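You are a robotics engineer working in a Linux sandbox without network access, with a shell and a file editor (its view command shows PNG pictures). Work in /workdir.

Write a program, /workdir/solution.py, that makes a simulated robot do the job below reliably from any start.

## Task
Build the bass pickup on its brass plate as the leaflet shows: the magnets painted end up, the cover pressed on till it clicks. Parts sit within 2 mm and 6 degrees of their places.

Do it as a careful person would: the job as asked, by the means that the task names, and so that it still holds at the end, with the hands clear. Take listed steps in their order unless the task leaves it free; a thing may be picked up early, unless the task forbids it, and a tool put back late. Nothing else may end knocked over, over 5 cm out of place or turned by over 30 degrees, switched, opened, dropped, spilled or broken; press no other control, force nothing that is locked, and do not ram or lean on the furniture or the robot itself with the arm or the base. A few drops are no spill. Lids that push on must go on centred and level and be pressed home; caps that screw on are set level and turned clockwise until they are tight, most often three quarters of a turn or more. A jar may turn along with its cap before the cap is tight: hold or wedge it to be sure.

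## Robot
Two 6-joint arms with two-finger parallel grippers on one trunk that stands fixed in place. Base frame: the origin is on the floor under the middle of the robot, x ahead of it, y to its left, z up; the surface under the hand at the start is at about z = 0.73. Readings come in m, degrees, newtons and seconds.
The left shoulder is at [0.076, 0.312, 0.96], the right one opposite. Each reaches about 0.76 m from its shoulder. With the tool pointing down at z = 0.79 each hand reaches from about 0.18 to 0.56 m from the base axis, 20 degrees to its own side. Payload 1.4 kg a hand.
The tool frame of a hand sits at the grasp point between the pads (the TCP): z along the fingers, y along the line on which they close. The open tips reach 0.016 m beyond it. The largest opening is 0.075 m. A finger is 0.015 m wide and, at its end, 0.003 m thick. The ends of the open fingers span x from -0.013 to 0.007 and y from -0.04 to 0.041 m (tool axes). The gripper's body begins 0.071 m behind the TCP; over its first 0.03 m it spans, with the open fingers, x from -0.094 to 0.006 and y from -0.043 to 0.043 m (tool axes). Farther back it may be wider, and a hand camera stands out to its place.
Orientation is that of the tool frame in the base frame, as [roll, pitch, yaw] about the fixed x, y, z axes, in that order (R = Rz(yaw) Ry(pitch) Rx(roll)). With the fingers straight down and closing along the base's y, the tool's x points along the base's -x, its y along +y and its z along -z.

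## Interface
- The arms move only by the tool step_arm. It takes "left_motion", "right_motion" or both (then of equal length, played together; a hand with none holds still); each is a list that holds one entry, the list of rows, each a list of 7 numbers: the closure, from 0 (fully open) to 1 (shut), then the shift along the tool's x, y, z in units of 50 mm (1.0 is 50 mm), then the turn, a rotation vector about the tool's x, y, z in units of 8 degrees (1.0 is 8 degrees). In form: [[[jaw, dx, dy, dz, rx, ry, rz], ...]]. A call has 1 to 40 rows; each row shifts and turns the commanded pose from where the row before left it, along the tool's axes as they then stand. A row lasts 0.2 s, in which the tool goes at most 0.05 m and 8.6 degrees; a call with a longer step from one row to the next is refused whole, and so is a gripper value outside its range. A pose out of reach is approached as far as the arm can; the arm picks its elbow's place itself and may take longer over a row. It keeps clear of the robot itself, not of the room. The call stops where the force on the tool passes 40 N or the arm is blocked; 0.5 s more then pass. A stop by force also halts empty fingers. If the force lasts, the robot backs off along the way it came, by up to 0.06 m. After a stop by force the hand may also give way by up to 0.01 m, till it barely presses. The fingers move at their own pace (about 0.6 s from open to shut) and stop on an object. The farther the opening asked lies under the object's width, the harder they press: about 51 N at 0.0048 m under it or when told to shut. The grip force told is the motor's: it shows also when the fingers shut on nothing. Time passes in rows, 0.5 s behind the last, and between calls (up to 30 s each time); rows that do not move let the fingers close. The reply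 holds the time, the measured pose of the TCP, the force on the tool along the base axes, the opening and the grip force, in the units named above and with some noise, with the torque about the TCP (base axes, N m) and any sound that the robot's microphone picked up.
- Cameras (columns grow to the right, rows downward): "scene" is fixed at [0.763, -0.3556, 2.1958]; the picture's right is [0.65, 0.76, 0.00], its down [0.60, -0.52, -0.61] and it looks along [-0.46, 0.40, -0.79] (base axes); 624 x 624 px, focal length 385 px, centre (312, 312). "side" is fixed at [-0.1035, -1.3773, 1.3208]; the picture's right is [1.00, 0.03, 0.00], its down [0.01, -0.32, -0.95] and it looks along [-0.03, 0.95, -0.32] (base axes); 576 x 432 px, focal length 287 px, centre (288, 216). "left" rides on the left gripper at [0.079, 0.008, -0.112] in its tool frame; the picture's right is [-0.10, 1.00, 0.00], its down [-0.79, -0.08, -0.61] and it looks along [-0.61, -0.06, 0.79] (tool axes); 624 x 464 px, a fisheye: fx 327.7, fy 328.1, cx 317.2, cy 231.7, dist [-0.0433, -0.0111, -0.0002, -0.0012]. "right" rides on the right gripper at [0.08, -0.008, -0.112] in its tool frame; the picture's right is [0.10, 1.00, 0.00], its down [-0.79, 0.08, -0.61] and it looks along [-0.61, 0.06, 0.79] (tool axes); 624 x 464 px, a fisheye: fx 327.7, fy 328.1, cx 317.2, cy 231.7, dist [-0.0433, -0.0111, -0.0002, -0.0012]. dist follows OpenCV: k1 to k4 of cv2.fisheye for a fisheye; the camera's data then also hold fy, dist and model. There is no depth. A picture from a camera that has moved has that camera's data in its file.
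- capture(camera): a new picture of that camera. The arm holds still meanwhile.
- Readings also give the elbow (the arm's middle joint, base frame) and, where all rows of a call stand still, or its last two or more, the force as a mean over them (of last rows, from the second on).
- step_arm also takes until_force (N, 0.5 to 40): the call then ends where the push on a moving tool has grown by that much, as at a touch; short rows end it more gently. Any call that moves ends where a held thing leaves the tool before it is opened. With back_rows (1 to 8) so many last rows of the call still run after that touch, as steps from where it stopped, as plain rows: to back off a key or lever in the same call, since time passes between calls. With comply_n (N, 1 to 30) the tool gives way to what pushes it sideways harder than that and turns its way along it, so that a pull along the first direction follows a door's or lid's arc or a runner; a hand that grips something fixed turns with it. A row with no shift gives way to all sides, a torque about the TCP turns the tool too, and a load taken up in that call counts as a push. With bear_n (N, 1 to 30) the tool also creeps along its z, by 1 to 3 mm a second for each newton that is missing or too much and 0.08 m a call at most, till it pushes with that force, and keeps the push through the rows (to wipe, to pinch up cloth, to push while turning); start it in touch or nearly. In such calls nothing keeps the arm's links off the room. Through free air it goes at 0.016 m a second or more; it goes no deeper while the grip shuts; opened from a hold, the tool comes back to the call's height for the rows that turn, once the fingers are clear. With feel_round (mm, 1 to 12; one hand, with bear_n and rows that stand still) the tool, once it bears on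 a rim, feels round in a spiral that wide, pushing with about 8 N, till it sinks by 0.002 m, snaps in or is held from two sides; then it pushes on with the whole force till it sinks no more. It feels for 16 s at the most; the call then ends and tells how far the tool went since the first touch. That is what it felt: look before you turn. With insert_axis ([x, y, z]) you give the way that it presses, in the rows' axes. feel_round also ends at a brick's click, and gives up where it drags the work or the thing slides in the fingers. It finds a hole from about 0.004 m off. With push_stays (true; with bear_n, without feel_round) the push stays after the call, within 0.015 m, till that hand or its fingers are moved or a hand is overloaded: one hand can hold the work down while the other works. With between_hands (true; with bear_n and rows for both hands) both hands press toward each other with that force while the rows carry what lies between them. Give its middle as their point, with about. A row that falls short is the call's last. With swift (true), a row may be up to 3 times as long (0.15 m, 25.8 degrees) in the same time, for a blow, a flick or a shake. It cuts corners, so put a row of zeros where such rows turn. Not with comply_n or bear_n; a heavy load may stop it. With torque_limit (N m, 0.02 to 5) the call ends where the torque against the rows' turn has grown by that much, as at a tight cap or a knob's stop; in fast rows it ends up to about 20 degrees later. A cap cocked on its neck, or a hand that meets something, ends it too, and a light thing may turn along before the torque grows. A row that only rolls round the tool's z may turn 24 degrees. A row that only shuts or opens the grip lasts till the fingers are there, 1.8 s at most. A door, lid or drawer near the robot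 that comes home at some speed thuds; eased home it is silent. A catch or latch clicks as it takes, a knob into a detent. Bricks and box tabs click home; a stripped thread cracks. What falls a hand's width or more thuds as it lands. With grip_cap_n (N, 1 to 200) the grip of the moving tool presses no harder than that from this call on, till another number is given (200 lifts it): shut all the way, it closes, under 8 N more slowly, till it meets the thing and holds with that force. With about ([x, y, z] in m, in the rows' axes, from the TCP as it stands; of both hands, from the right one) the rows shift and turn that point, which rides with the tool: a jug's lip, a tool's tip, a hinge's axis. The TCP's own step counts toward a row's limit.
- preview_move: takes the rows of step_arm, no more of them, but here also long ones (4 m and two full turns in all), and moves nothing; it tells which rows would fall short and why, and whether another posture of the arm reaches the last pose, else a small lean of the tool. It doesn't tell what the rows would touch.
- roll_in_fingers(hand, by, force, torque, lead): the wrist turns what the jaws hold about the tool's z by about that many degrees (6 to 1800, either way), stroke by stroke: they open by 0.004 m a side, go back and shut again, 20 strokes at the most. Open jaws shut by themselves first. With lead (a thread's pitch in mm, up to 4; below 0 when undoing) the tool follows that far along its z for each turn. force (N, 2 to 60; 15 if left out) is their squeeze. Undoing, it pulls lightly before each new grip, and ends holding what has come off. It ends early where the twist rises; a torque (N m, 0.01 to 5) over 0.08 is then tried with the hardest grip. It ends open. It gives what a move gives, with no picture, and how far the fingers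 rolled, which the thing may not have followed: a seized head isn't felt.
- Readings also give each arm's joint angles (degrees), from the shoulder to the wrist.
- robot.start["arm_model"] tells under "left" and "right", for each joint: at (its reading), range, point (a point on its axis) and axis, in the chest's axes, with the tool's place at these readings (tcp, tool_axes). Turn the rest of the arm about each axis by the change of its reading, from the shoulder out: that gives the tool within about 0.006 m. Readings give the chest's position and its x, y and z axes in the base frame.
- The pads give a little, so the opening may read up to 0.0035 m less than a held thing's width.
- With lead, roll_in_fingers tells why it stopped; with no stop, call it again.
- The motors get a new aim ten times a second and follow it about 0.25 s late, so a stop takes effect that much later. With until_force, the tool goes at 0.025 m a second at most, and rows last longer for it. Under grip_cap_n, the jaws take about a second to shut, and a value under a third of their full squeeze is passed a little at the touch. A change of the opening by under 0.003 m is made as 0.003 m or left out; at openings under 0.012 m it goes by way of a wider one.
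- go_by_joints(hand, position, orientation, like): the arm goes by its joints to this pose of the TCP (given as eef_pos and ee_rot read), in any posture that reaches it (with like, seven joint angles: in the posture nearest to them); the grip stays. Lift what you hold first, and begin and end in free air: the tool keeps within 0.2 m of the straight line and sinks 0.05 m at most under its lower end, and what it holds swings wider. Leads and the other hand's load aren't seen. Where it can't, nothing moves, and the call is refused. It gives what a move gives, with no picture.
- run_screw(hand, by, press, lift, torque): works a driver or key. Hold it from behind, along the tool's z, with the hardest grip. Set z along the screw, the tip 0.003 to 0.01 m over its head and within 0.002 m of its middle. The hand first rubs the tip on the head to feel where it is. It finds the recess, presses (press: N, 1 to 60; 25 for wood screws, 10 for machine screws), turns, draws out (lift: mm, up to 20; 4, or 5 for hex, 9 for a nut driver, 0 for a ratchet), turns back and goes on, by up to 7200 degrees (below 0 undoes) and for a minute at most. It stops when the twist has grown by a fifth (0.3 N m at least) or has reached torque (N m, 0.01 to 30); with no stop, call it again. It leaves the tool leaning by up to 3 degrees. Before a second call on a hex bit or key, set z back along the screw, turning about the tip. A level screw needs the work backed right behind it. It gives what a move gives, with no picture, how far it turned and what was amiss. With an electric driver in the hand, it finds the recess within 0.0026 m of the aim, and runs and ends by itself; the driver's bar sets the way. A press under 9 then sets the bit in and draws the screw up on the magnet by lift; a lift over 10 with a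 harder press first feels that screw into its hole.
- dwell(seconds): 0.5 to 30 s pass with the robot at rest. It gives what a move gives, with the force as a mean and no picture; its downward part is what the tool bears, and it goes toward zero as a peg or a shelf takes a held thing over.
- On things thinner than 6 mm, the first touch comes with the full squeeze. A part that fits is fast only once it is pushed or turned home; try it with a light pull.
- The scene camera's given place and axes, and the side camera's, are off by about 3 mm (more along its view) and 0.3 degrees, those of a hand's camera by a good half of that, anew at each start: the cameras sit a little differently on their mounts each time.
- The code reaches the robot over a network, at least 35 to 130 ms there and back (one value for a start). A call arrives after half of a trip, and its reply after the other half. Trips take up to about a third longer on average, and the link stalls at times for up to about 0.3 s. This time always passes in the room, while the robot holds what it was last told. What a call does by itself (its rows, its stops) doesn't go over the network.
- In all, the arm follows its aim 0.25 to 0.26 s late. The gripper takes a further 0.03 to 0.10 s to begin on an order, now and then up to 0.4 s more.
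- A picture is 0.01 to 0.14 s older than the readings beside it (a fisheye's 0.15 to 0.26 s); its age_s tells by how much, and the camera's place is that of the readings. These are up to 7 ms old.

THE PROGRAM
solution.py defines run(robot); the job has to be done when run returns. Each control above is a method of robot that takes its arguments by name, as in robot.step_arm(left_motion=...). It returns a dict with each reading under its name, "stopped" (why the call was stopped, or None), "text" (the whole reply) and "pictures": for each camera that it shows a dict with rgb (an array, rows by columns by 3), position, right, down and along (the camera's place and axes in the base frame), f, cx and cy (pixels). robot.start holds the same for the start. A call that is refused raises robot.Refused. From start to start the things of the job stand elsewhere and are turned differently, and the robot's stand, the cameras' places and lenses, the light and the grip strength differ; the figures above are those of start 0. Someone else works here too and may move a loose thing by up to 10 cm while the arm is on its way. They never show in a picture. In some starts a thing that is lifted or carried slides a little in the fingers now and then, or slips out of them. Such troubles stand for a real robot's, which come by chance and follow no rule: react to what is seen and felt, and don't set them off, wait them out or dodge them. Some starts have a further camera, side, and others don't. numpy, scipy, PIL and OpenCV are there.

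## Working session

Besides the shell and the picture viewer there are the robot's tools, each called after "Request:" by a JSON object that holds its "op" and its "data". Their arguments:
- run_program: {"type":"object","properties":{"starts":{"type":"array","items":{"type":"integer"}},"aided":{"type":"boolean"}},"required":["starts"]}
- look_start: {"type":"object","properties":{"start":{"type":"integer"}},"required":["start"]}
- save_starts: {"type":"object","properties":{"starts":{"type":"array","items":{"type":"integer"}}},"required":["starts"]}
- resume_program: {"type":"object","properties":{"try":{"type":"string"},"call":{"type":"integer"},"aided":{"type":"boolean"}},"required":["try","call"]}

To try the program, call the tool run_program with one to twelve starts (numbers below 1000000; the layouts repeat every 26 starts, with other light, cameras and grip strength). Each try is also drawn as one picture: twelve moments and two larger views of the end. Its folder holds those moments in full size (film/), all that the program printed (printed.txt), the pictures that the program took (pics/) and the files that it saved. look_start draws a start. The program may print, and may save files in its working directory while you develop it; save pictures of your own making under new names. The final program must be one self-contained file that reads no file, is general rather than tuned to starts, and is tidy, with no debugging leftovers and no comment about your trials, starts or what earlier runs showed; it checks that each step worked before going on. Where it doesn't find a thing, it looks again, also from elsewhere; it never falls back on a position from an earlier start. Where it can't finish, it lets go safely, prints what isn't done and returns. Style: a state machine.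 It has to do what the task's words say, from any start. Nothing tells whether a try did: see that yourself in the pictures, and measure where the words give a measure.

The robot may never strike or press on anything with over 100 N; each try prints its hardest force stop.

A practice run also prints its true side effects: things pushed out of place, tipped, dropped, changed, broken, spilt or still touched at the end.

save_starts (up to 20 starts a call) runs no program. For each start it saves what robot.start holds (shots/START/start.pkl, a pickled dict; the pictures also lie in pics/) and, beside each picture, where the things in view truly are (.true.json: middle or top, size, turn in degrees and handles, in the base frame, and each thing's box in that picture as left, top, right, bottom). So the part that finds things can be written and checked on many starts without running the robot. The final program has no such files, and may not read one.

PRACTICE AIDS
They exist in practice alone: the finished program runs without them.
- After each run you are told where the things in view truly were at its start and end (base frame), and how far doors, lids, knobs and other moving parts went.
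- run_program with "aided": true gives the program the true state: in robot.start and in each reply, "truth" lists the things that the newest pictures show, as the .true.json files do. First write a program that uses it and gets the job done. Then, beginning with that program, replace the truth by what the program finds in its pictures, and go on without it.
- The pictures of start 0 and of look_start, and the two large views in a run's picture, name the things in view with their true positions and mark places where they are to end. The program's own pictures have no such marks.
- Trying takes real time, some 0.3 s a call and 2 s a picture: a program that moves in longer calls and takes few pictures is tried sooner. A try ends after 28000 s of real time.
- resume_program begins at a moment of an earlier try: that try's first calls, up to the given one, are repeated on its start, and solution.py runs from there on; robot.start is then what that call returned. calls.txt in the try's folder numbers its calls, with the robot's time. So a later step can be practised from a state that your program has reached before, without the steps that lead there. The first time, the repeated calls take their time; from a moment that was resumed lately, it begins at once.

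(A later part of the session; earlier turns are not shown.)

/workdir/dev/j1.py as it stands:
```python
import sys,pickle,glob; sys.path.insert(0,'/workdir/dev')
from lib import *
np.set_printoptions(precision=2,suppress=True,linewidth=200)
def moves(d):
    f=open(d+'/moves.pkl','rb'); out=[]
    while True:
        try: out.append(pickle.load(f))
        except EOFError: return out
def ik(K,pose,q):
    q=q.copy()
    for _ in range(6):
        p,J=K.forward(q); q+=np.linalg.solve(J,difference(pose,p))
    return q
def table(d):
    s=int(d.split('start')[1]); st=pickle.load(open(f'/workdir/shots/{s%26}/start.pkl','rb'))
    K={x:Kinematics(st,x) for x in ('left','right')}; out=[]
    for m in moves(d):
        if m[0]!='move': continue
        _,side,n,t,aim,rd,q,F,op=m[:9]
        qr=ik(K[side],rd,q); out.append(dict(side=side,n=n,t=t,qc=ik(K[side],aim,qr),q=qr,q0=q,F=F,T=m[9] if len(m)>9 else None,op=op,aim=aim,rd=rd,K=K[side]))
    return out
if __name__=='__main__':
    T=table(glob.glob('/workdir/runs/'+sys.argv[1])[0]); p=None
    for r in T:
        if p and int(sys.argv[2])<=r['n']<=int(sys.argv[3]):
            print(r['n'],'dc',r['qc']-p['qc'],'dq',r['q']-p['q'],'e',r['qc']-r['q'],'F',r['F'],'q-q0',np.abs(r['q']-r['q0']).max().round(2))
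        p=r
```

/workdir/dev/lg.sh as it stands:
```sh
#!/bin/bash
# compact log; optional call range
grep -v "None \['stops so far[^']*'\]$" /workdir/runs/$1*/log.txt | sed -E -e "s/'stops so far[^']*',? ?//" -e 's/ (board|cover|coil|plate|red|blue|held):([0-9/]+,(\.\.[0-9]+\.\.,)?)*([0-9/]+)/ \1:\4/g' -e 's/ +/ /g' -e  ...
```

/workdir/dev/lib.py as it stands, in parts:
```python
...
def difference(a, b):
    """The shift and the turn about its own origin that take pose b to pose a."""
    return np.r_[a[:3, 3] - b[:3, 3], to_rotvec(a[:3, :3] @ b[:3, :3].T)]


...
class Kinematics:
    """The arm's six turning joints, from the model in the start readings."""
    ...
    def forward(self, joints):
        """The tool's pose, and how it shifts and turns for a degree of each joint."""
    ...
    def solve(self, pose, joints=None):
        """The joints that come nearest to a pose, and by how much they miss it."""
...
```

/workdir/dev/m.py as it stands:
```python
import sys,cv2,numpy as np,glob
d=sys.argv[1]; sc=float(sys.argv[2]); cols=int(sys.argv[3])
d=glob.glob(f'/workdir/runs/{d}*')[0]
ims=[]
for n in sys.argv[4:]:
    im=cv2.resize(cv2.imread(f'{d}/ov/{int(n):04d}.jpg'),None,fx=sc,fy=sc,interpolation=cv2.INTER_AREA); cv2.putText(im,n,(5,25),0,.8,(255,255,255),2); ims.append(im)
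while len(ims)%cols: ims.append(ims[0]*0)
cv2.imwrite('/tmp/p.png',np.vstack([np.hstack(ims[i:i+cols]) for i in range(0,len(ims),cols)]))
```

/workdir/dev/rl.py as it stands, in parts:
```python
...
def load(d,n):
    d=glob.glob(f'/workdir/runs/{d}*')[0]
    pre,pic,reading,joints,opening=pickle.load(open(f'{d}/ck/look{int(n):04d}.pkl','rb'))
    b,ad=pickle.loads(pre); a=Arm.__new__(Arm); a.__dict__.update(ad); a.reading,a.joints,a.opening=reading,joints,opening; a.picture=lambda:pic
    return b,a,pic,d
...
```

```bash
cd /workdir && cat > dev/j5.py <<'EOF'
from j1 import *
def aligned(d):
    T=table(d); out=[]
    for side in ('left','right'):
        S=[r for r in T if r['side']==side]
        for a,b in zip(S,S[1:]): a['aim2']=b['aim']; a['qc2']=ik(a['K'],b['aim'],a['q'])
        S=S[:-1]
        for p,r in zip(S,S[1:]):
            out.append(dict(d=d,side=side,n=r['n'],t=r['t'],dt=r['t']-p['t'],q=r['q'],qc=r['qc2'],dc=r['qc2']-p['qc2'],dq=r['q']-p['q'],e=r['qc2']-r['q'],e0=p['qc2']-p['q'],rd=r['rd'],dx=(r['rd']-p['rd'])[:3,3],da=(r['aim2']-p['aim2'])[:3,3],F=r['F'],op=r['op'],J=r['K'].forward(r['q'])[1]))
    return sorted(out,key=lambda r:r['n'])
if __name__=='__main__':
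    import os
    d=glob.glob('/workdir/runs/'+sys.argv[1])[0]; f=d+'/al.pkl'
    if not os.path.exists(f): pickle.dump(aligned(d),open(f,'wb'))
    for r in pickle.load(open(f,'rb')):
        if int(sys.argv[2])<=r['n']<=int(sys.argv[3]): print(r['n'],'%.1f'%r['dt'],'dc',r['dc'],'dq',r['dq'],'e',r['e'],'da',r['da'].round(1),'dx',r['dx'].round(1))
    print(r['q'])
EOF
cd dev; python3 j5.py 015_start9 88 116 | sed -E 's/ +/ /g; s/\[ /[/g; s/-?0\. /0 /g'
```

```text
88 1.1 dc [0 0 0 0 0 0.] dq [-0.01 0.04 0.03 -0.07 0 -0.01] e [0.09 -0.86 0.06 -0.06 0.1 0.11] da [0 0 0.] dx [0 -0.1 -0.4]
90 8.0 dc [-2.28 -8.77 18.22 -9.09 -47.76 209.91] dq [-2.07 -9.45 17.93 -8.96 -46.93 210.08] e [-0.12 -0.19 0.35 -0.18 -0.73 -0.06] da [-91.5 177.4 0.2] dx [-88.3 177.9 6.1]
91 1.1 dc [0 0 0 0 0 -0.] dq [0 0.04 -0.1 0.1 -0.02 -0.1 ] e [-0.12 -0.22 0.44 -0.29 -0.71 0.04] da [0 0 0.] dx [0 0.1 0.1]
93 1.3 dc [-0.26 1.34 1.25 -2.54 -0.45 0.1 ] dq [-0.22 0.88 1.69 -2.88 -0.34 0.15] e [-0.16 0.24 0.01 0.05 -0.82 -0.01] da [-1.6 -1.4 -12.7] dx [-1.8 -1.4 -11.1]
94 1.1 dc [0 0 0 0 0 0.] dq [0 0 0 0 0 0.] e [-0.16 0.24 0.01 0.05 -0.82 -0.01] da [0 0 0.] dx [0 0 0.]
96 1.0 dc [-0.04 0.39 -0.17 -0.01 -0.19 -0.07] dq [-0.21 0.62 -0.25 0.23 -0.54 -0.15] e [0.02 0.02 0.09 -0.19 -0.47 0.07] da [-0.1 0.1 -1.9] dx [-0.8 -0.6 -2.8]
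97 0.8 dc [0.11 -0.05 0 -0.17 0.19 0.03] dq [0.07 -0.01 0.05 -0.08 0.01 0.08] e [0.06 -0.02 0.04 -0.28 -0.3 0.02] da [0.5 0.6 0.1] dx [-0.2 0.5 -0.1]
98 0.8 dc [0.06 -0.04 -0.03 -0.12 0.18 -0.02] dq [0 -0.09 0.03 -0.23 0.37 0.02] e [0.12 0.04 -0.02 -0.17 -0.49 -0.02] da [0.6 0.2 0.2] dx [1.2 -0.6 0.1]
99 0.8 dc [0.06 0.03 -0.05 0.05 -0.08 -0.04] dq [-0.03 0.07 -0.06 0.2 -0.14 0.07] e [0.2 0 -0.01 -0.31 -0.43 -0.13] da [-0.2 0.6 0.1] dx [-0.5 0 -0.2]
100 1.0 dc [0 0 0 0 0 -0.] dq [0.12 -0.11 0.09 0.04 0.1 0 ] e [0.08 0.1 -0.1 -0.35 -0.53 -0.13] da [0 0 0.] dx [-0.7 0.6 0.2]
102 1.0 dc [0.04 0.03 0.04 -0.24 -0.09 -0.1 ] dq [-0.08 0.01 -0.15 -0.29 -0.03 -0.05] e [0.2 0.12 0.1 -0.31 -0.6 -0.17] da [0.2 0.6 0 ] dx [2.1 -0.2 0.9]
103 1.0 dc [0.1 0.03 0.14 -0.04 -0.07 -0.06] dq [0.24 0.2 0.09 0.02 -0.07 -0.1 ] e [0.06 -0.05 0.14 -0.36 -0.6 -0.13] da [-1.2 0.7 -0.6] dx [-2.1 1.7 -1.8]
104 0.8 dc [-0.07 -0.12 0.09 -0.06 -0.03 0.01] dq [-0.01 0.01 -0.07 0.07 0 -0.01] e [-0.01 -0.18 0.3 -0.48 -0.63 -0.12] da [0.2 -0.5 0.6] dx [0.2 0 0.2]
105 0.8 dc [-0.07 -0.12 0.14 -0.1 -0.03 0.01] dq [-0.23 -0.09 0.64 -0.65 0.02 0.02] e [0.15 -0.21 -0.2 0.07 -0.67 -0.13] da [0.1 -0.5 0.5] dx [-0.6 -2. -1.6]
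106 1.1 dc [0 0 0 0 0 0.] dq [0.18 0.02 -0.05 0.1 -0.01 0.04] e [-0.03 -0.23 -0.16 -0.03 -0.66 -0.17] da [0 0 0.] dx [-0.7 1.3 0 ]
108 1.0 dc [0.08 -0.06 -0.34 0.3 0.09 0.05] dq [0.02 0.03 -0.28 0.18 0.01 -0.04] e [0.04 -0.32 -0.21 0.08 -0.58 -0.07] da [1. 0.7 1.5] dx [0.9 0.3 0.8]
109 0.8 dc [0.07 -0.09 -0.14 0.16 0.09 0.08] dq [0.1 -0.04 -0.2 0.19 0.02 0.1 ] e [0.01 -0.37 -0.16 0.05 -0.52 -0.1 ] da [0.4 0.5 1. ] dx [0.4 0.8 1. ]
110 1.0 dc [-0.01 0.94 -0.07 -0.91 0.11 -0.01] dq [-0.03 0.38 -0.17 -0.73 -0.01 -0.06] e [0.03 0.19 -0.06 -0.13 -0.4 -0.05] da [1. -0.1 -6.3] dx [2.5 0.3 -1.5]
111 1.1 dc [0 0 0 0 0 0.] dq [-0.02 0 -0.03 0.04 0 -0.02] e [0.05 0.19 -0.02 -0.17 -0.39 -0.03] da [0 0 0.] dx [0.1 -0.1 0.1]
113 0.9 dc [0.06 0.55 0.09 -0.27 0.09 0.04] dq [0 0.05 0.28 -0.69 -0.04 -0.01] e [0.1 0.69 -0.21 0.25 -0.26 0.01] da [-1.3 0 -4.5] dx [0.5 0.2 -0.9]
114 0.8 dc [0.05 0.52 -0.12 0.22 0.12 0.05] dq [0.01 0.3 -0.47 0.45 -0.05 -0.02] e [0.15 0.91 0.14 0.03 -0.09 0.08] da [-1.6 -0.2 -3.9] dx [0.4 0.3 -0.5]
115 0.8 dc [0.05 0.32 0.2 -0.09 0.16 0.06] dq [0.01 0.23 -0.13 -0.13 -0.5 0.08] e [0.18 1. 0.48 0.07 0.58 0.06] da [-1.9 -0.4 -3.5] dx [0.2 1.3 -0.1]
116 1.1 dc [0 0 0 0 0 -0.] dq [-0.05 0.03 -0.06 0.05 -0.01 -0.05] e [0.23 0.98 0.53 0.02 0.58 0.11] da [0 0 0.] dx [0.2 -0.3 0 ]
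[10.64 47.61 92.17 30.37 63.54 103.21]
```

```bash
cd /workdir/dev && for s in 0 4 11; do python3 j5.py 015_start$s 0 0 > /dev/null & done; wait; cat > j6.py <<'EOF'
import pickle,glob,re,numpy as np
from numpy.linalg import norm
np.set_printoptions(precision=2,suppress=True,linewidth=200)
def free(d):
    R=pickle.load(open(d+'/al.pkl','rb'))
    st=[(int(l.split()[1]),l.split()[3]) for l in open(d+'/log.txt') if l.startswith('STATE')]
    for r in R:
        r['state']=[s for n,s in st if n<r['n']][-1]
    return [r for r in R if r['state'] in ('approach','carry','survey','inspect') or r['state']=='grasp' and r['op']>22.5 and r['op']<40 or r['state']=='insert_magnet' and np.abs(r['e']).max()<1.2 and np.abs(r['e0']).max()<1.2]
if __name__=='__main__':
  for d in sorted(glob.glob('/workdir/runs/015*')):
    R=free(d)
    for side in ('left','right'):
        S=[r for r in R if r['side']==side and r['state']!='survey' and r['rd'][2,3]<850]
        if len(S)<60: continue
        print(d[-7:],side,len(S))
        for sg in (1,-1):
            print('  ',sg,' | '.join('%5.2f±%.2f'%(np.median(v),1.48*np.median(np.abs(v-np.median(v)))) for j in range(6) for v in [np.array([r['e'][j] for r in S if 0.5<r['dq'][j]*sg<8] or [0])]))
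        st=[r for r in S if np.abs(r['dc']).max()<0.01]
        print('   still',len(st),np.sqrt(np.mean([r['dq']**2 for r in st],0)),np.percentile([norm(r['dx']) for r in st],[25,50,75,90]))
EOF
python3 j6.py
```

```text
_start0 left 270
   1  0.17±0.06 |  0.36±0.26 |  0.00±0.53 | -0.05±0.30 |  0.39±0.34 |  0.18±0.22
   -1 -0.19±0.14 | -0.56±0.20 | -0.25±0.27 | -0.22±0.49 |  0.14±0.25 | -0.13±0.21
   still 82 [0.05 0.06 0.11 0.13 0.06 0.05] [0.1  0.22 0.48 1.22]
_start0 right 324
   1  0.26±0.27 | -0.11±0.69 |  0.71±0.44 | -0.13±0.48 |  1.38±0.34 |  0.21±0.17
   -1 -0.07±0.22 | -0.98±0.58 |  0.65±0.65 | -0.46±0.49 |  0.69±0.78 | -0.04±0.23
   still 137 [0.05 0.1  0.29 0.2  0.05 0.08] [0.1  0.28 0.64 1.23]
start11 left 404
   1  0.20±0.12 |  0.33±0.22 |  0.00±0.61 | -0.11±0.41 |  0.16±0.24 |  0.08±0.18
   -1 -0.10±0.11 | -0.42±0.41 | -0.27±0.46 | -0.24±0.27 | -0.23±0.21 |  0.06±0.30
   still 136 [0.04 0.06 0.13 0.12 0.08 0.05] [0.1  0.2  0.57 0.98]
start11 right 103
   1  0.31±0.00 |  0.37±0.11 | -0.19±0.30 |  0.26±0.26 |  0.20±0.49 | -0.08±0.13
   -1 -0.16±0.12 | -0.54±0.25 | -0.11±0.76 |  0.14±0.18 | -0.33±0.30 | -0.26±0.06
   still 33 [0.07 0.06 0.14 0.13 0.04 0.08] [0.14 0.32 0.99 1.47]
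_start4 left 260
   1  0.07±0.05 |  0.24±0.21 |  0.23±0.36 | -0.29±0.49 |  0.11±0.02 |  0.27±0.08
   -1 -0.15±0.12 | -0.33±0.29 |  0.28±0.41 | -0.35±0.29 | -0.30±0.11 | -0.20±0.12
   still 104 [0.04 0.06 0.12 0.12 0.04 0.08] [0.1  0.22 0.46 0.78]
_start9 right 377
   1  0.20±0.08 |  0.21±0.33 |  0.20±0.55 | -0.03±0.38 |  0.62±0.48 | -0.02±0.23
   -1 -0.10±0.11 | -0.55±0.41 |  0.18±0.42 | -0.08±0.42 |  0.39±0.21 | -0.34±0.19
   still 138 [0.05 0.15 0.3  0.22 0.07 0.09] [0.1  0.24 0.62 1.34]
```

```bash
cd /workdir/dev && cat > j7.py <<'EOF'
from j6 import *
rows=[]
for d in sorted(glob.glob('/workdir/runs/015*')):
    R=free(d)
    for side in ('left','right'):
        S=[r for r in R if r['side']==side and r['state']!='survey' and r['rd'][2,3]<850]
        if len(S)<60: continue
        mid=np.array([ (np.percentile([r['e'][j] for r in S],20)+np.percentile([r['e'][j] for r in S],80))/2 for j in range(6)])
        print(d[-7:],side,'mid',mid,'q',np.median([r['q'] for r in S],0))
        for r in S: r['mid']=mid; rows.append(r)
for j in range(6):
  print('joint',j)
  for lo,hi in ((0,0.01),(0.01,0.15),(0.15,0.4),(0.4,1),(1,3),(3,200)):
    S=[r for r in rows if lo<=abs(r['dc'][j])<hi]
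    if len(S)<12: continue
    y=np.array([r['e'][j]-r['mid'][j] for r in S]); A=np.array([[r['e0'][j]-r['mid'][j],np.sign(r['dc'][j])*(lo>0)] for r in S])
    c=np.linalg.lstsq(A,y,rcond=None)[0]
    print('  ',lo,hi,len(S),c,'res %.2f'%np.std(y-A@c),'keep %.2f'%np.std(y-A[:,0]))
pickle.dump(rows,open('/tmp/rows.pkl','wb'))
EOF
python3 j7.py
```

```text
_start0 left mid [ 0.03 -0.07 -0.21 -0.22  0.28  0.07] q [ 37.24  50.96  87.03   1.28 101.95   7.95]
_start0 right mid [ 0.15 -0.49  0.6  -0.27  0.64 -0.01] q [25.21 55.89 68.8  26.   78.68 -8.19]
start11 left mid [ 0.06 -0.04 -0.13 -0.2  -0.04  0.12] q [31.86 52.13 78.74 21.65 93.15  8.21]
start11 right mid [ 0.04 -0.07 -0.14  0.08  0.05 -0.07] q [ 24.21  56.99  72.44  27.95  56.61 -55.65]
_start4 left mid [-0.04 -0.03  0.21 -0.23  0.08  0.06] q [20.77 53.46 78.66 47.56 78.35 76.42]
_start9 right mid [ 0.07 -0.11  0.19 -0.12  0.34 -0.16] q [24.13 53.88 77.25 43.36 77.14  2.19]
joint 0
   0 0.01 730 [0.94 0.  ] res 0.05 keep 0.05
   0.01 0.15 642 [0.82 0.  ] res 0.08 keep 0.09
   0.15 0.4 85 [0.78 0.04] res 0.09 keep 0.10
   0.4 1 31 [0.42 0.13] res 0.12 keep 0.20
   1 3 89 [0.57 0.18] res 0.11 keep 0.25
   3 200 161 [0.44 0.13] res 0.15 keep 0.24
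joint 1
   0 0.01 656 [0.99 0.  ] res 0.09 keep 0.10
   0.01 0.15 318 [0.88 0.05] res 0.11 keep 0.12
   0.15 0.4 205 [0.67 0.11] res 0.19 keep 0.23
   0.4 1 117 [0.56 0.18] res 0.27 keep 0.35
   1 3 209 [0.35 0.36] res 0.34 keep 0.61
   3 200 233 [0.24 0.36] res 0.41 keep 0.60
joint 2
   0 0.01 651 [0.93 0.  ] res 0.21 keep 0.21
   0.01 0.15 266 [0.76 0.03] res 0.23 keep 0.25
   0.15 0.4 274 [0.71 0.02] res 0.32 keep 0.35
   0.4 1 183 [0.63 0.03] res 0.32 keep 0.37
   1 3 135 [0.52 0.14] res 0.43 keep 0.55
   3 200 229 [0.43 0.15] res 0.63 keep 0.72
joint 3
   0 0.01 652 [0.95 0.  ] res 0.17 keep 0.17
   0.01 0.15 217 [ 0.72 -0.  ] res 0.27 keep 0.28
   0.15 0.4 257 [0.46 0.07] res 0.29 keep 0.35
   0.4 1 125 [0.49 0.04] res 0.32 keep 0.38
   1 3 148 [0.44 0.12] res 0.34 keep 0.45
   3 200 339 [0.36 0.15] res 0.42 keep 0.54
joint 4
   0 0.01 741 [0.99 0.  ] res 0.06 keep 0.06
   0.01 0.15 538 [0.92 0.02] res 0.13 keep 0.13
   0.15 0.4 179 [0.81 0.04] res 0.18 keep 0.19
   0.4 1 37 [0.75 0.18] res 0.20 keep 0.27
   1 3 36 [0.87 0.29] res 0.30 keep 0.40
   3 200 207 [0.44 0.24] res 0.44 keep 0.62
joint 5
   0 0.01 736 [0.95 0.  ] res 0.08 keep 0.08
   0.01 0.15 554 [0.8  0.03] res 0.12 keep 0.13
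   0.15 0.4 174 [0.53 0.06] res 0.16 keep 0.19
   0.4 1 53 [0.57 0.09] res 0.19 keep 0.23
   1 3 62 [0.43 0.18] res 0.22 keep 0.32
   3 200 156 [0.09 0.16] res 0.23 keep 0.35
```

```bash
cd /workdir && dev/lg.sh 015_start11 596 656 | sed -E 's/ op [0-9.]+ board:[0-9/]+//; s/ coil:[0-9/]+//; s/ plate:[0-9/]+//' | cut -c1-200; cd dev; python3 j5.py 015_start11 604 615 | sed -E 's/ +/ /g; s/\[ /[/g; s/-?0\. /0 /g'
```

```text
 look 598 l ok corr [0.46 1.21 -3.04 0.07 0.21 -0.11] held:12/14 load red(10.3 -8.0 36.2 y-0.5 t12.6) [-2.33 -0.01 9.99] 
 settle 4 [0.57 -0.6 1.47 -0.18 -0.16 0.11] aim-read [0.4 -1.4 6.7] F [0.7 -0.5 -1. ]
 look 604 l ok corr [0.05 -0.32 -0.63 0.07 -0.05 0.06] held:14/14 load red(9.1 -9.0 37.5 y-0.5 t12.8) [-2.35 0. 9.97] 
 look 607 l ok corr [-1.08 -1.87 0.88 0.02 -0.07 -0.17] held:13/14 load red(12.4 -14.6 36.2 y-0.1 t1.3) [-2.41 0. 10.5 ] 
 OFF red [5.84 14.07] [2.11 -5.45 14.07] t1.3
 look 612 l ok corr [0.45 0.72 -0.91 -0.01 0.05 0.07] held:14/14 load red(8.6 -9.3 39.9 y-1.0 t12.9) [-2.45 0. 10.25] 
 settle 4 [-0.22 -0.52 -0.07 0.2 0.13 -0.06] aim-read [-1. -0.3 0.2] F [0.4 -0.8 0.7]
 look 618 l ok corr [-0.73 -1.66 0.55 -0.01 0.03 -0.28] held:12/14 load red(9.4 -10.2 40.2 y-0.9 t13.2) [-2.46 0.02 10.38] 
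 settle 3 [-0.33 0.17 -0.72 -0.25 -0.02 -0.14] aim-read [-1.1 -0. -1.2] F [-0.7 -0.6 -0.7]
 look 623 l ok corr [0.14 0.26 0.05 -0.02 -0.07 -0.01] held:12/14 load red(10.4 -8.8 39.8 y-0.6 t13.0) [-2.5 0.02 10.46] 
 look 626 l ok corr [-0.09 -0.3 0.58 0.1 -0.08 0.12] held:13/14 load red(12.9 -12.8 35.9 y-0.3 t1.2) [-2.71 0.03 10.96] 
 OFF red [4.57 13.81] [2.65 -3.73 13.81] t1.2
 look 631 l ok corr [0.65 1.34 -0.63 -0.05 0.16 -0.02] held:13/14 load red(7.1 -6.2 37.8 y-0.8 t12.7) [-2.68 0.02 10.7 ] 
 settle 2 [-0.37 -0.16 0.07 -0.07 0.06 -0.08] aim-read [0.1 -2.4 7.1] F [-1.2 0.4 -0.5]
 look 635 l ok corr [0.18 0.16 -0.12 -0.1 -0.02 -0.01] held:12/14 load red(7.7 -7.5 39.3 y-0.5 t13.1) [-2.69 0.02 10.94] 
 look 638 l ok corr [-0.51 -1.31 0.33 0. 0. -0.16] held:13/14 load red(11.4 -13.6 35.7 y0.0 t1.4) [-2.75 0.02 11.3 ] 
 OFF red [4.75 13.65] [1.14 -4.61 13.65] t1.4
 look 643 l ok corr [-0.31 -0.37 0.06 -0.04 -0.06 0.04] held:12/14 load red(8.6 -8.2 44.3 y-0.2 t13.4) [-2.77 0.02 11.07] 
 settle 4 [0.43 -0.33 0.12 0.01 0.05 -0.08] aim-read [0.8 -1.1 -1.9] F [-0.5 0.1 -0.3]
 look 649 l ok corr [-0.2 -0.62 0.25 0.03 0.05 -0.2 ] held:13/14 load red(7.9 -8.7 39.6 y-0.6 t13.0) [-2.8 0.02 11.3 ] 
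 look 652 l ok corr [0.35 0.43 -0.09 0.08 -0.02 0.16] held:12/14 load red(12.0 -9.8 25.7 y-0.1 t0.4) [-2.81 0.02 11.81] 
 OFF red [1.32 3.62] [1.13 -0.68 3.62] t0.4
STATE 652 t620 release 
 look 656 l ok corr [-0.09 -0.15 -0.07 -0.08 0.05 -0.06] 
 OFF red [0.07 0. ] [-0.02 0.07 0. ] t0.0
STATE 656 t624 choose 
 parts plate(-0.6 0.2 2.6 y-0.1 t0.0) cover(-67.8 -196.9 16.8 y14.9 t0.3) coil(10.9 0.3 16.6 y0.2 t0.0)* coil(-12.1 0.1 16.6 y-0.0 t0.0)* leaflet 180.5 magnets 8
STATE 656 t624 approach left red(-24.0 147.0 19.5 y-0.0 t0.0) pitch 28 open 24 spin 0 lean -13 
605 4.3 dc [-1.17 12.01 -26.78 27.35 -3.48 0.89] dq [-0.91 11.06 -26.49 26.84 -2.99 1.04] e [-0.15 0.04 0.26 0.04 -0.33 0.17] da [5.7 -2.5 -12. ] dx [7.1 -5.1 -3.3]
606 1.1 dc [0 0 0 0 0 0.] dq [0 -0.01 -0.01 0.02 0 0 ] e [-0.15 0.04 0.27 0.02 -0.33 0.17] da [0 0 0.] dx [0 0 0.1]
608 1.4 dc [0.02 -1.15 -1.46 2.62 -0.01 0.01] dq [0.02 -0.6 -1. 2.42 0.03 0.01] e [-0.15 -0.51 -0.19 0.22 -0.36 0.17] da [-0.1 -0.2 16. ] dx [-2.5 1.6 8.1]
609 1.5 dc [1.15 -11.19 28.12 -29.51 3.49 -0.9 ] dq [0.75 -11.05 27.42 -28.86 3.17 -0.61] e [0.25 -0.65 0.51 -0.44 -0.03 -0.12] da [-5.6 2.7 -1. ] dx [-3.2 4.5 0.5]
610 1.0 dc [-0.1 0.22 0.2 -0.37 -0.53 -0.53] dq [0.12 0.09 0.43 -0.43 -0.45 -0.83] e [0.03 -0.53 0.28 -0.38 -0.12 0.18] da [-0.3 0.1 -2.7] dx [-2. -0.9 -2.7]
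611 1.0 dc [0 0 0 0 0 0.] dq [0 0 0 0 0 0.] e [0.03 -0.53 0.28 -0.38 -0.12 0.18] da [0 0 0.] dx [0 0 0.]
613 0.9 dc [-0.09 0.11 -0.12 -0.05 -0.02 0.19] dq [-0.19 0.06 0.08 -0.25 -0.08 -0.01] e [0.13 -0.48 0.08 -0.18 -0.06 0.38] da [0.9 0.2 -0.2] dx [1.2 1.3 -0.5]
614 0.8 dc [0.05 0.06 -0.17 0.12 0.04 0.2 ] dq [0.22 -0.06 -0.91 0.68 -0.05 0.47] e [-0.04 -0.36 0.82 -0.74 0.04 0.11] da [0 -0.7 0.2] dx [0.9 -4. 4.6]
615 0.7 dc [-0.1 0.1 0.46 -0.35 0.07 -0.14] dq [-0.2 0 0.63 -0.55 -0.02 -0.2 ] e [0.05 -0.26 0.65 -0.53 0.13 0.17] da [-0.6 2.1 -3.1] dx [-0.2 2.7 -2.7]
[18.02 42.91 82.87 48.32 112.28 -104.05]
```

```bash
cd /workdir/dev && cat > j8.py <<'EOF'
from j1 import *
P=[]
for d in sorted(glob.glob('/workdir/runs/015*')):
    s=int(d.split('start')[1]); st=pickle.load(open(f'/workdir/shots/{s%26}/start.pkl','rb'))
    K={x:Kinematics(st,x) for x in ('left','right')}
    seq={'left':[],'right':[]}
    for m in moves(d):
        side=m[1]
        if m[0]=='move': seq[side].append(('q',m[2],ik(K[side],m[5],m[6]),m[7]))
        else:
            _,_,n,t,pose,rd,q,world,doubt,load=m
            if doubt<0.9:
                qr=ik(K[side],rd,q); seq[side].append(('saw',n,qr,difference(world@pose,rd),K[side].forward(qr)[1],load))
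    for side in seq: P.append((d[-7:],side,seq[side]))
pickle.dump(P,open('/tmp/P.pkl','wb'))
EOF
python3 j8.py; cat > j9.py <<'EOF'
import pickle,numpy as np
from numpy.linalg import norm
np.set_printoptions(precision=2,suppress=True,linewidth=200)
P=pickle.load(open('/tmp/P.pkl','rb'))
def pairs(seq,b):
    h=np.zeros(6); q=None; last=None; out=[]
    for r in seq:
        if r[0]=='q':
            if q is not None: h=np.clip(h-(r[2]-q),-b/2,b/2)
            q=r[2]
        else:
            if last is not None and np.abs(r[2]-last[0][2]).max()<8 and r[5]==last[0][5] and r[1]-last[0][1]<9:
                out.append((r[4],r[3]-last[0][3],h-last[1],r[1]))
            last=(r,h.copy())
    return out
W=np.array([1,1,1,3,3,3])
for d,side,seq in P:
    b=np.zeros(6); o=pairs(seq,b)
    if len(o)<25: continue
    def cost(b):
        return np.mean([np.minimum(norm((de-J@dh)*W),3) for J,de,dh,n in pairs(seq,b)])
    c0=cost(b)
    for it in range(2):
        for j in range(6):
            b[j]=min(np.arange(0,0.8,0.05),key=lambda v:cost(np.r_[b[:j],v,b[j+1:]]))
    o2=pairs(seq,b)
    print(d,side,len(o),'b',b,'cost %.2f -> %.2f'%(c0,cost(b)),'xy pct',np.percentile([norm(de[:2]) for J,de,dh,n in o],[50,90]),np.percentile([norm((de-J@dh)[:2]) for J,de,dh,n in o2],[50,90]),'z',np.percentile([abs((de-J@dh)[2]) for J,de,dh,n in o2],[50,90]))
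    print('    hidden dq sd',np.std([np.linalg.solve(J,de) for J,de,dh,n in o],0),np.std([np.linalg.solve(J,de)-dh for J,de,dh,n in o2],0))
EOF
python3 j9.py
```

```text
_start0 left 45 b [0.25 0.   0.   0.   0.05 0.05] cost 0.79 -> 0.51 xy pct [0.43 1.32] [0.22 0.56] z [0.17 0.53]
    hidden dq sd [0.09 0.06 0.11 0.12 0.08 0.06] [0.05 0.06 0.11 0.12 0.07 0.05]
_start0 right 262 b [0.25 0.05 0.   0.   0.05 0.05] cost 1.10 -> 0.98 xy pct [0.64 1.48] [0.48 1.21] z [0.3  1.32]
    hidden dq sd [0.09 0.28 0.55 0.41 0.1  0.13] [0.07 0.27 0.55 0.41 0.09 0.12]
start11 left 119 b [0.25 0.   0.   0.   0.05 0.05] cost 0.82 -> 0.69 xy pct [0.4  1.36] [0.36 0.76] z [0.21 0.91]
    hidden dq sd [0.09 0.1  0.23 0.2  0.13 0.1 ] [0.07 0.1  0.23 0.2  0.13 0.1 ]
start11 right 52 b [0.3  0.   0.   0.   0.05 0.05] cost 0.74 -> 0.58 xy pct [0.34 1.08] [0.22 0.84] z [0.18 0.68]
    hidden dq sd [0.08 0.08 0.14 0.13 0.07 0.08] [0.05 0.08 0.14 0.13 0.07 0.07]
_start4 left 76 b [0.25 0.   0.   0.   0.05 0.05] cost 0.75 -> 0.59 xy pct [0.4  1.14] [0.27 0.73] z [0.19 0.61]
    hidden dq sd [0.09 0.08 0.14 0.14 0.09 0.06] [0.07 0.08 0.14 0.14 0.09 0.06]
_start9 right 120 b [0.3  0.   0.   0.   0.05 0.05] cost 1.27 -> 1.10 xy pct [0.66 2.06] [0.44 1.68] z [0.32 2.79]
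    hidden dq sd [0.11 0.28 0.27 0.22 0.16 0.08] [0.08 0.28 0.27 0.22 0.16 0.07]
```

```bash
cd /workdir/dev && cat > j10.py <<'EOF'
from j6 import *
from scipy.optimize import minimize
SEQ=[]
for d in sorted(glob.glob('/workdir/runs/015*')):
    ok={(r['n']) for r in free(d) if r['state']!='survey' and r['rd'][2,3]<850}
    R=pickle.load(open(d+'/al.pkl','rb'))
    for side in ('left','right'):
        S=[dict(r,ok=r['n'] in ok) for r in R if r['side']==side and r['n']<1100]
        SEQ.append(S)
def run(p,base=False):
    half,L,km,pull=p[:6],abs(p[6]),p[7],p[8]
    out=[]
    for S in SEQ:
        mid=np.zeros(6)
        for r in S:
            dq,e0,e=r['dq'],r['e0'],r['e']
            w=1-np.exp(-np.abs(dq)/L)
            pred=e0+pull*w*(mid+half*np.sign(dq)-e0)
            if base: pred=e0
            if r['ok'] and np.abs(r['dc']).max()>0.01 and np.abs(e0).max()<2: out.append((norm(r['da']),*(r['J'][:3]@(e-pred))))
            if np.abs(e).max()<2: mid=mid+km*w*(e-half*np.sign(dq)-mid)
    return np.array(out)
def cost(p):
    o=run(p); o=o[(o[:,0]>2.5)&(o[:,0]<40)]; return np.mean(np.sqrt(o[:,1]**2+o[:,2]**2+0.3*o[:,3]**2))
def rep(o):
    for lo,hi in ((0,1),(1,2.5),(2.5,6),(6,15),(15,40),(40,999)):
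        s=o[(o[:,0]>lo)&(o[:,0]<=hi)]; print('  ',lo,hi,len(s),'xy',np.percentile(norm(s[:,1:3],axis=1),[50,90]),'z',np.percentile(np.abs(s[:,3]),[50,90]))
p=np.array([0.16,0.38,0.12,0.12,0.22,0.15,0.3,0.3,0.8])
print('base'); rep(run(p,True)); print('init',cost(p)); rep(run(p))
r=minimize(cost,p,method='Powell',options=dict(maxfev=350,xtol=0.02)); print(r.x,r.fun); rep(run(r.x))
EOF
python3 j10.py
```

```text
base
   0 1 120 xy [0.71 1.57] z [0.61 1.65]
   1 2.5 353 xy [0.79 1.74] z [0.88 2.02]
   2.5 6 149 xy [1.02 1.97] z [1.27 3.25]
   6 15 155 xy [1.12 3.15] z [1.25 6.83]
   15 40 191 xy [1.88 4.63] z [ 1.92 10.25]
   40 999 99 xy [2.24 4.33] z [4.34 8.94]
init 1.8390619618579238
   0 1 120 xy [0.75 1.66] z [0.58 1.74]
   1 2.5 353 xy [0.84 1.7 ] z [0.7  2.03]
   2.5 6 149 xy [0.96 1.83] z [1.09 2.78]
   6 15 155 xy [1.17 2.31] z [1.2  4.49]
   15 40 191 xy [1.39 3.18] z [1.34 7.4 ]
   40 999 99 xy [1.54 2.76] z [1.32 4.55]
[ 0.06  0.42  0.09  0.06  0.06 -0.41  0.09  0.07  0.78] 1.708024236839849
   0 1 120 xy [0.85 1.79] z [0.96 2.78]
   1 2.5 353 xy [0.89 1.78] z [0.91 2.57]
   2.5 6 149 xy [0.96 1.94] z [0.93 2.52]
   6 15 155 xy [1.09 2.32] z [1.24 4.33]
   15 40 191 xy [1.23 2.52] z [1.32 4.99]
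   40 999 99 xy [1.58 2.95] z [1.45 4.34]/workdir/dev/j10.py:24: RuntimeWarning: overflow encountered in square
  o=run(p); o=o[(o[:,0]>2.5)&(o[:,0]<40)]; return np.mean(np.sqrt(o[:,1]**2+o[:,2]**2+0.3*o[:,3]**2))
```

```bash
cd /workdir && dev/lg.sh 015_start11 100 135 | sed -E 's/ op [0-9.]+ board:[0-9/]+//; s/ plate:[0-9/]+//' | cut -c1-200; cd dev; python3 j5.py 015_start11 128 130 | tail -1; python3 m.py 015_start11 0.5 3 $(ls ../runs/015_start11/ov | sed 's/.jpg//' | awk '$1+0>=118 && $1+0<=135' | head -3); python3 -c "
import pickle; st=pickle.load(open('/workdir/shots/11/start.pkl','rb')); print(st['arm_model']['left']['range'])"
```

```text
 look 101 l ok corr [0.07 0.22 -0.44 0.01 -0. 0.02] coil:97/128 
STATE 102 t107 carry 
 look 105 l ok corr [-0.52 -0.58 -0.11 0.04 0.11 -0.08] coil:87/127 load coil(-108.2 131.7 51.3 y-17.6 t8.4) [-2.7 0.34 15.52] 
 look 108 l ok corr [1.09 5.23 -5.12 0.19 -0.12 0.13] coil:78/78 load coil(-10.7 6.1 42.5 y0.1 t1.1) [-2.74 0.34 15.58] 
STATE 108 t113 lower_into_place 
 look 111 l ok corr [0.02 0.11 0.12 -0.05 -0.01 -0.06] coil:72/73 load coil(-10.5 0.4 36.6 y0.0 t0.1) [-2.72 0.35 15.59] 
 settle 3 [0. -0.38 -0.38 0.05 -0.18 -0.03] aim-read [0.2 -3.6 1.1] F [5.2 -1.9 -1.4]
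 look 116 l ok corr [-0.07 0.19 -0.54 0.07 0.04 0.01] coil:75/75 load coil(-11.9 0.2 33.5 y-0.0 t0.2) [-2.7 0.34 15.51] 
 look 119 l ok corr [0.19 -0.09 0.45 -0.06 -0.05 0.06] coil:70/70 load coil(-10.3 -0.9 28.8 y0.0 t0.1) [-2.74 0.38 15.54] 
 settle 4 [-1.21 1.7 -3.39 0.65 0.36 0.11] aim-read [-3.1 2.1 -10.9] F [-0.1 0.7 1.5]
 look 125 l ok corr [-0.17 -0.5 0.36 -0.07 -0.02 -0.04] coil:64/64 load coil(-9.8 -2.9 28.8 y-0.1 t0.5) [-2.71 0.4 15.55] 
 settle 0 [-0.95 2.52 -4.32 -0.26 0.44 0.01] aim-read [-3.1 2.1 -11. ] F [-0.8 -0.3 2.6]
 look 127 l ok corr [0.03 0.02 -0.01 -0.02 0.02 0. ] coil:64/64 load coil(-9.8 -2.9 28.7 y-0.1 t0.6) [-2.75 0.41 15.62] 
 settle 0 [-0.88 2.52 -4.73 -0.27 0.52 0. ] aim-read [-3.1 2.1 -11. ] F [0.7 -0.3 2.3]
 look 130 l ok corr [-0.19 -0.64 1.15 -0.06 -0.06 -0.11] coil:63/63 load coil(-9.8 -3.5 28.8 y-0.4 t0.8) [-2.68 0.41 15.59] 
 OFF coil [3.33 12.68] [1.04 -3.03 12.2 ] t0.8
 look 133 l ok corr [0.59 0.74 0.09 -0.06 0.02 0.09] coil:62/63 load coil(-9.8 -3.9 28.9 y-0.7 t0.3) [-2.69 0.43 15.68] 
 OFF coil [3.87 12.55] [1.06 -3.45 12.33] t0.3
[  18.02   42.91   82.87   48.32  112.28 -104.05]
[[-148.0, 173.0], [-88.0, 118.0], [0.0, 0.0], [2.0, 175.0], [-88.0, 88.0], [2.0, 178.0], [-118.0, 118.0]]
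```

View /tmp/p.png

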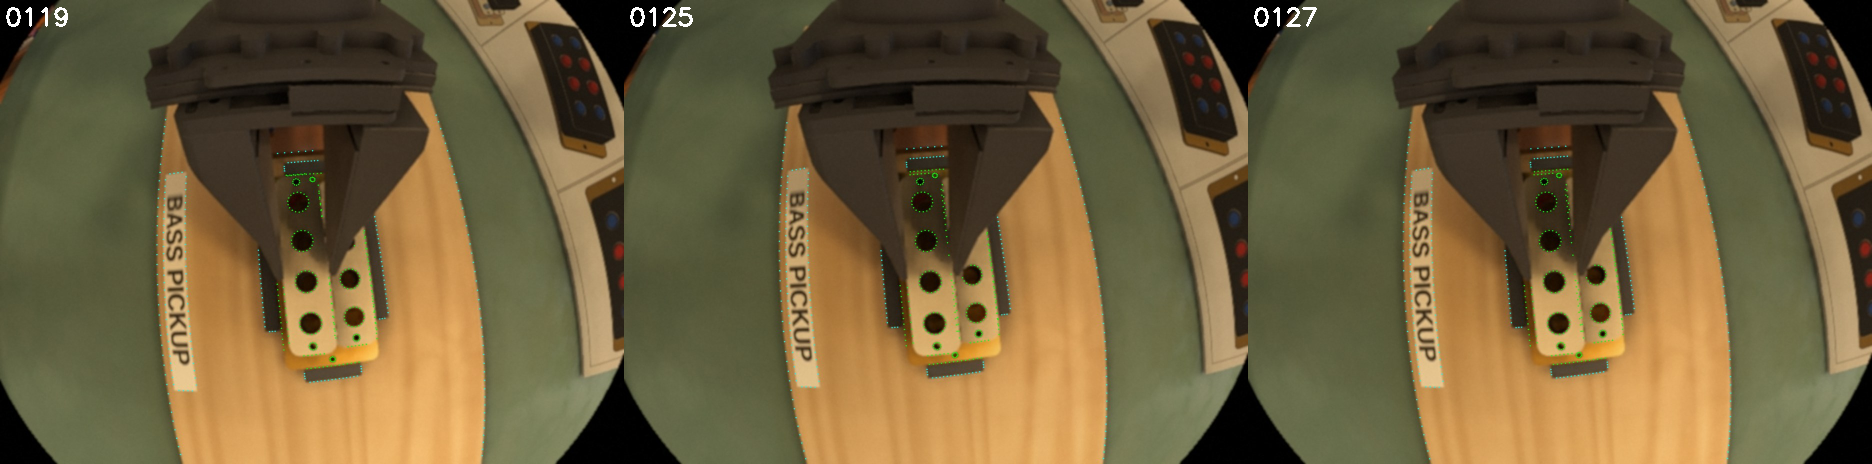

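```bash
cd /workdir; ls; wc -l src/* dev/*
```

```text
__pycache__
dev
pics
runs
shots
solution.py
src
start0
   131 src/a_geometry.py
   186 src/b_vision.py
    88 src/c_search.py
   254 src/d_arm.py
   239 src/e_bench.py
   181 src/f_plan.py
   397 src/g_job.py
     4 dev/Ms.pkl
     9 dev/Ms2.pkl
     7 dev/Ms3.pkl
    70 dev/ba.py
    20 dev/ba2.py
    65 dev/ba3.py
    30 dev/base.py
     4 dev/build.sh
     0 dev/c0.pkl
    27 dev/e2.py
    31 dev/e3.py
     9 dev/e4.py
    97 dev/hooks.py
    27 dev/j1.py
    30 dev/j10.py
    15 dev/j2.py
    19 dev/j3.py
    10 dev/j4.py
    17 dev/j5.py
    20 dev/j6.py
    19 dev/j7.py
    15 dev/j8.py
    28 dev/j9.py
    49 dev/kin.py
     3 dev/lg.sh
  1476 dev/lib.py
     8 dev/m.py
     2 dev/mk.sh
    15 dev/ml.py
    12 dev/mont.py
    17 dev/mv.py
     6 dev/ov.py
     2 dev/r1.py
    25 dev/r2.py
    35 dev/r3.py
    25 dev/r4.py
    20 dev/rl.py
    45 dev/sim.py
    15 dev/t1.py
    27 dev/t10.py
    22 dev/t11.py
     8 dev/t2.py
    17 dev/t3.py
    13 dev/t4.py
    21 dev/t5.py
    46 dev/t6.py
     8 dev/t7.py
    11 dev/t8.py
    12 dev/t9.py
    14 dev/tab.py
    19 dev/vis0.py
     8 dev/z.py
  4030 total
```

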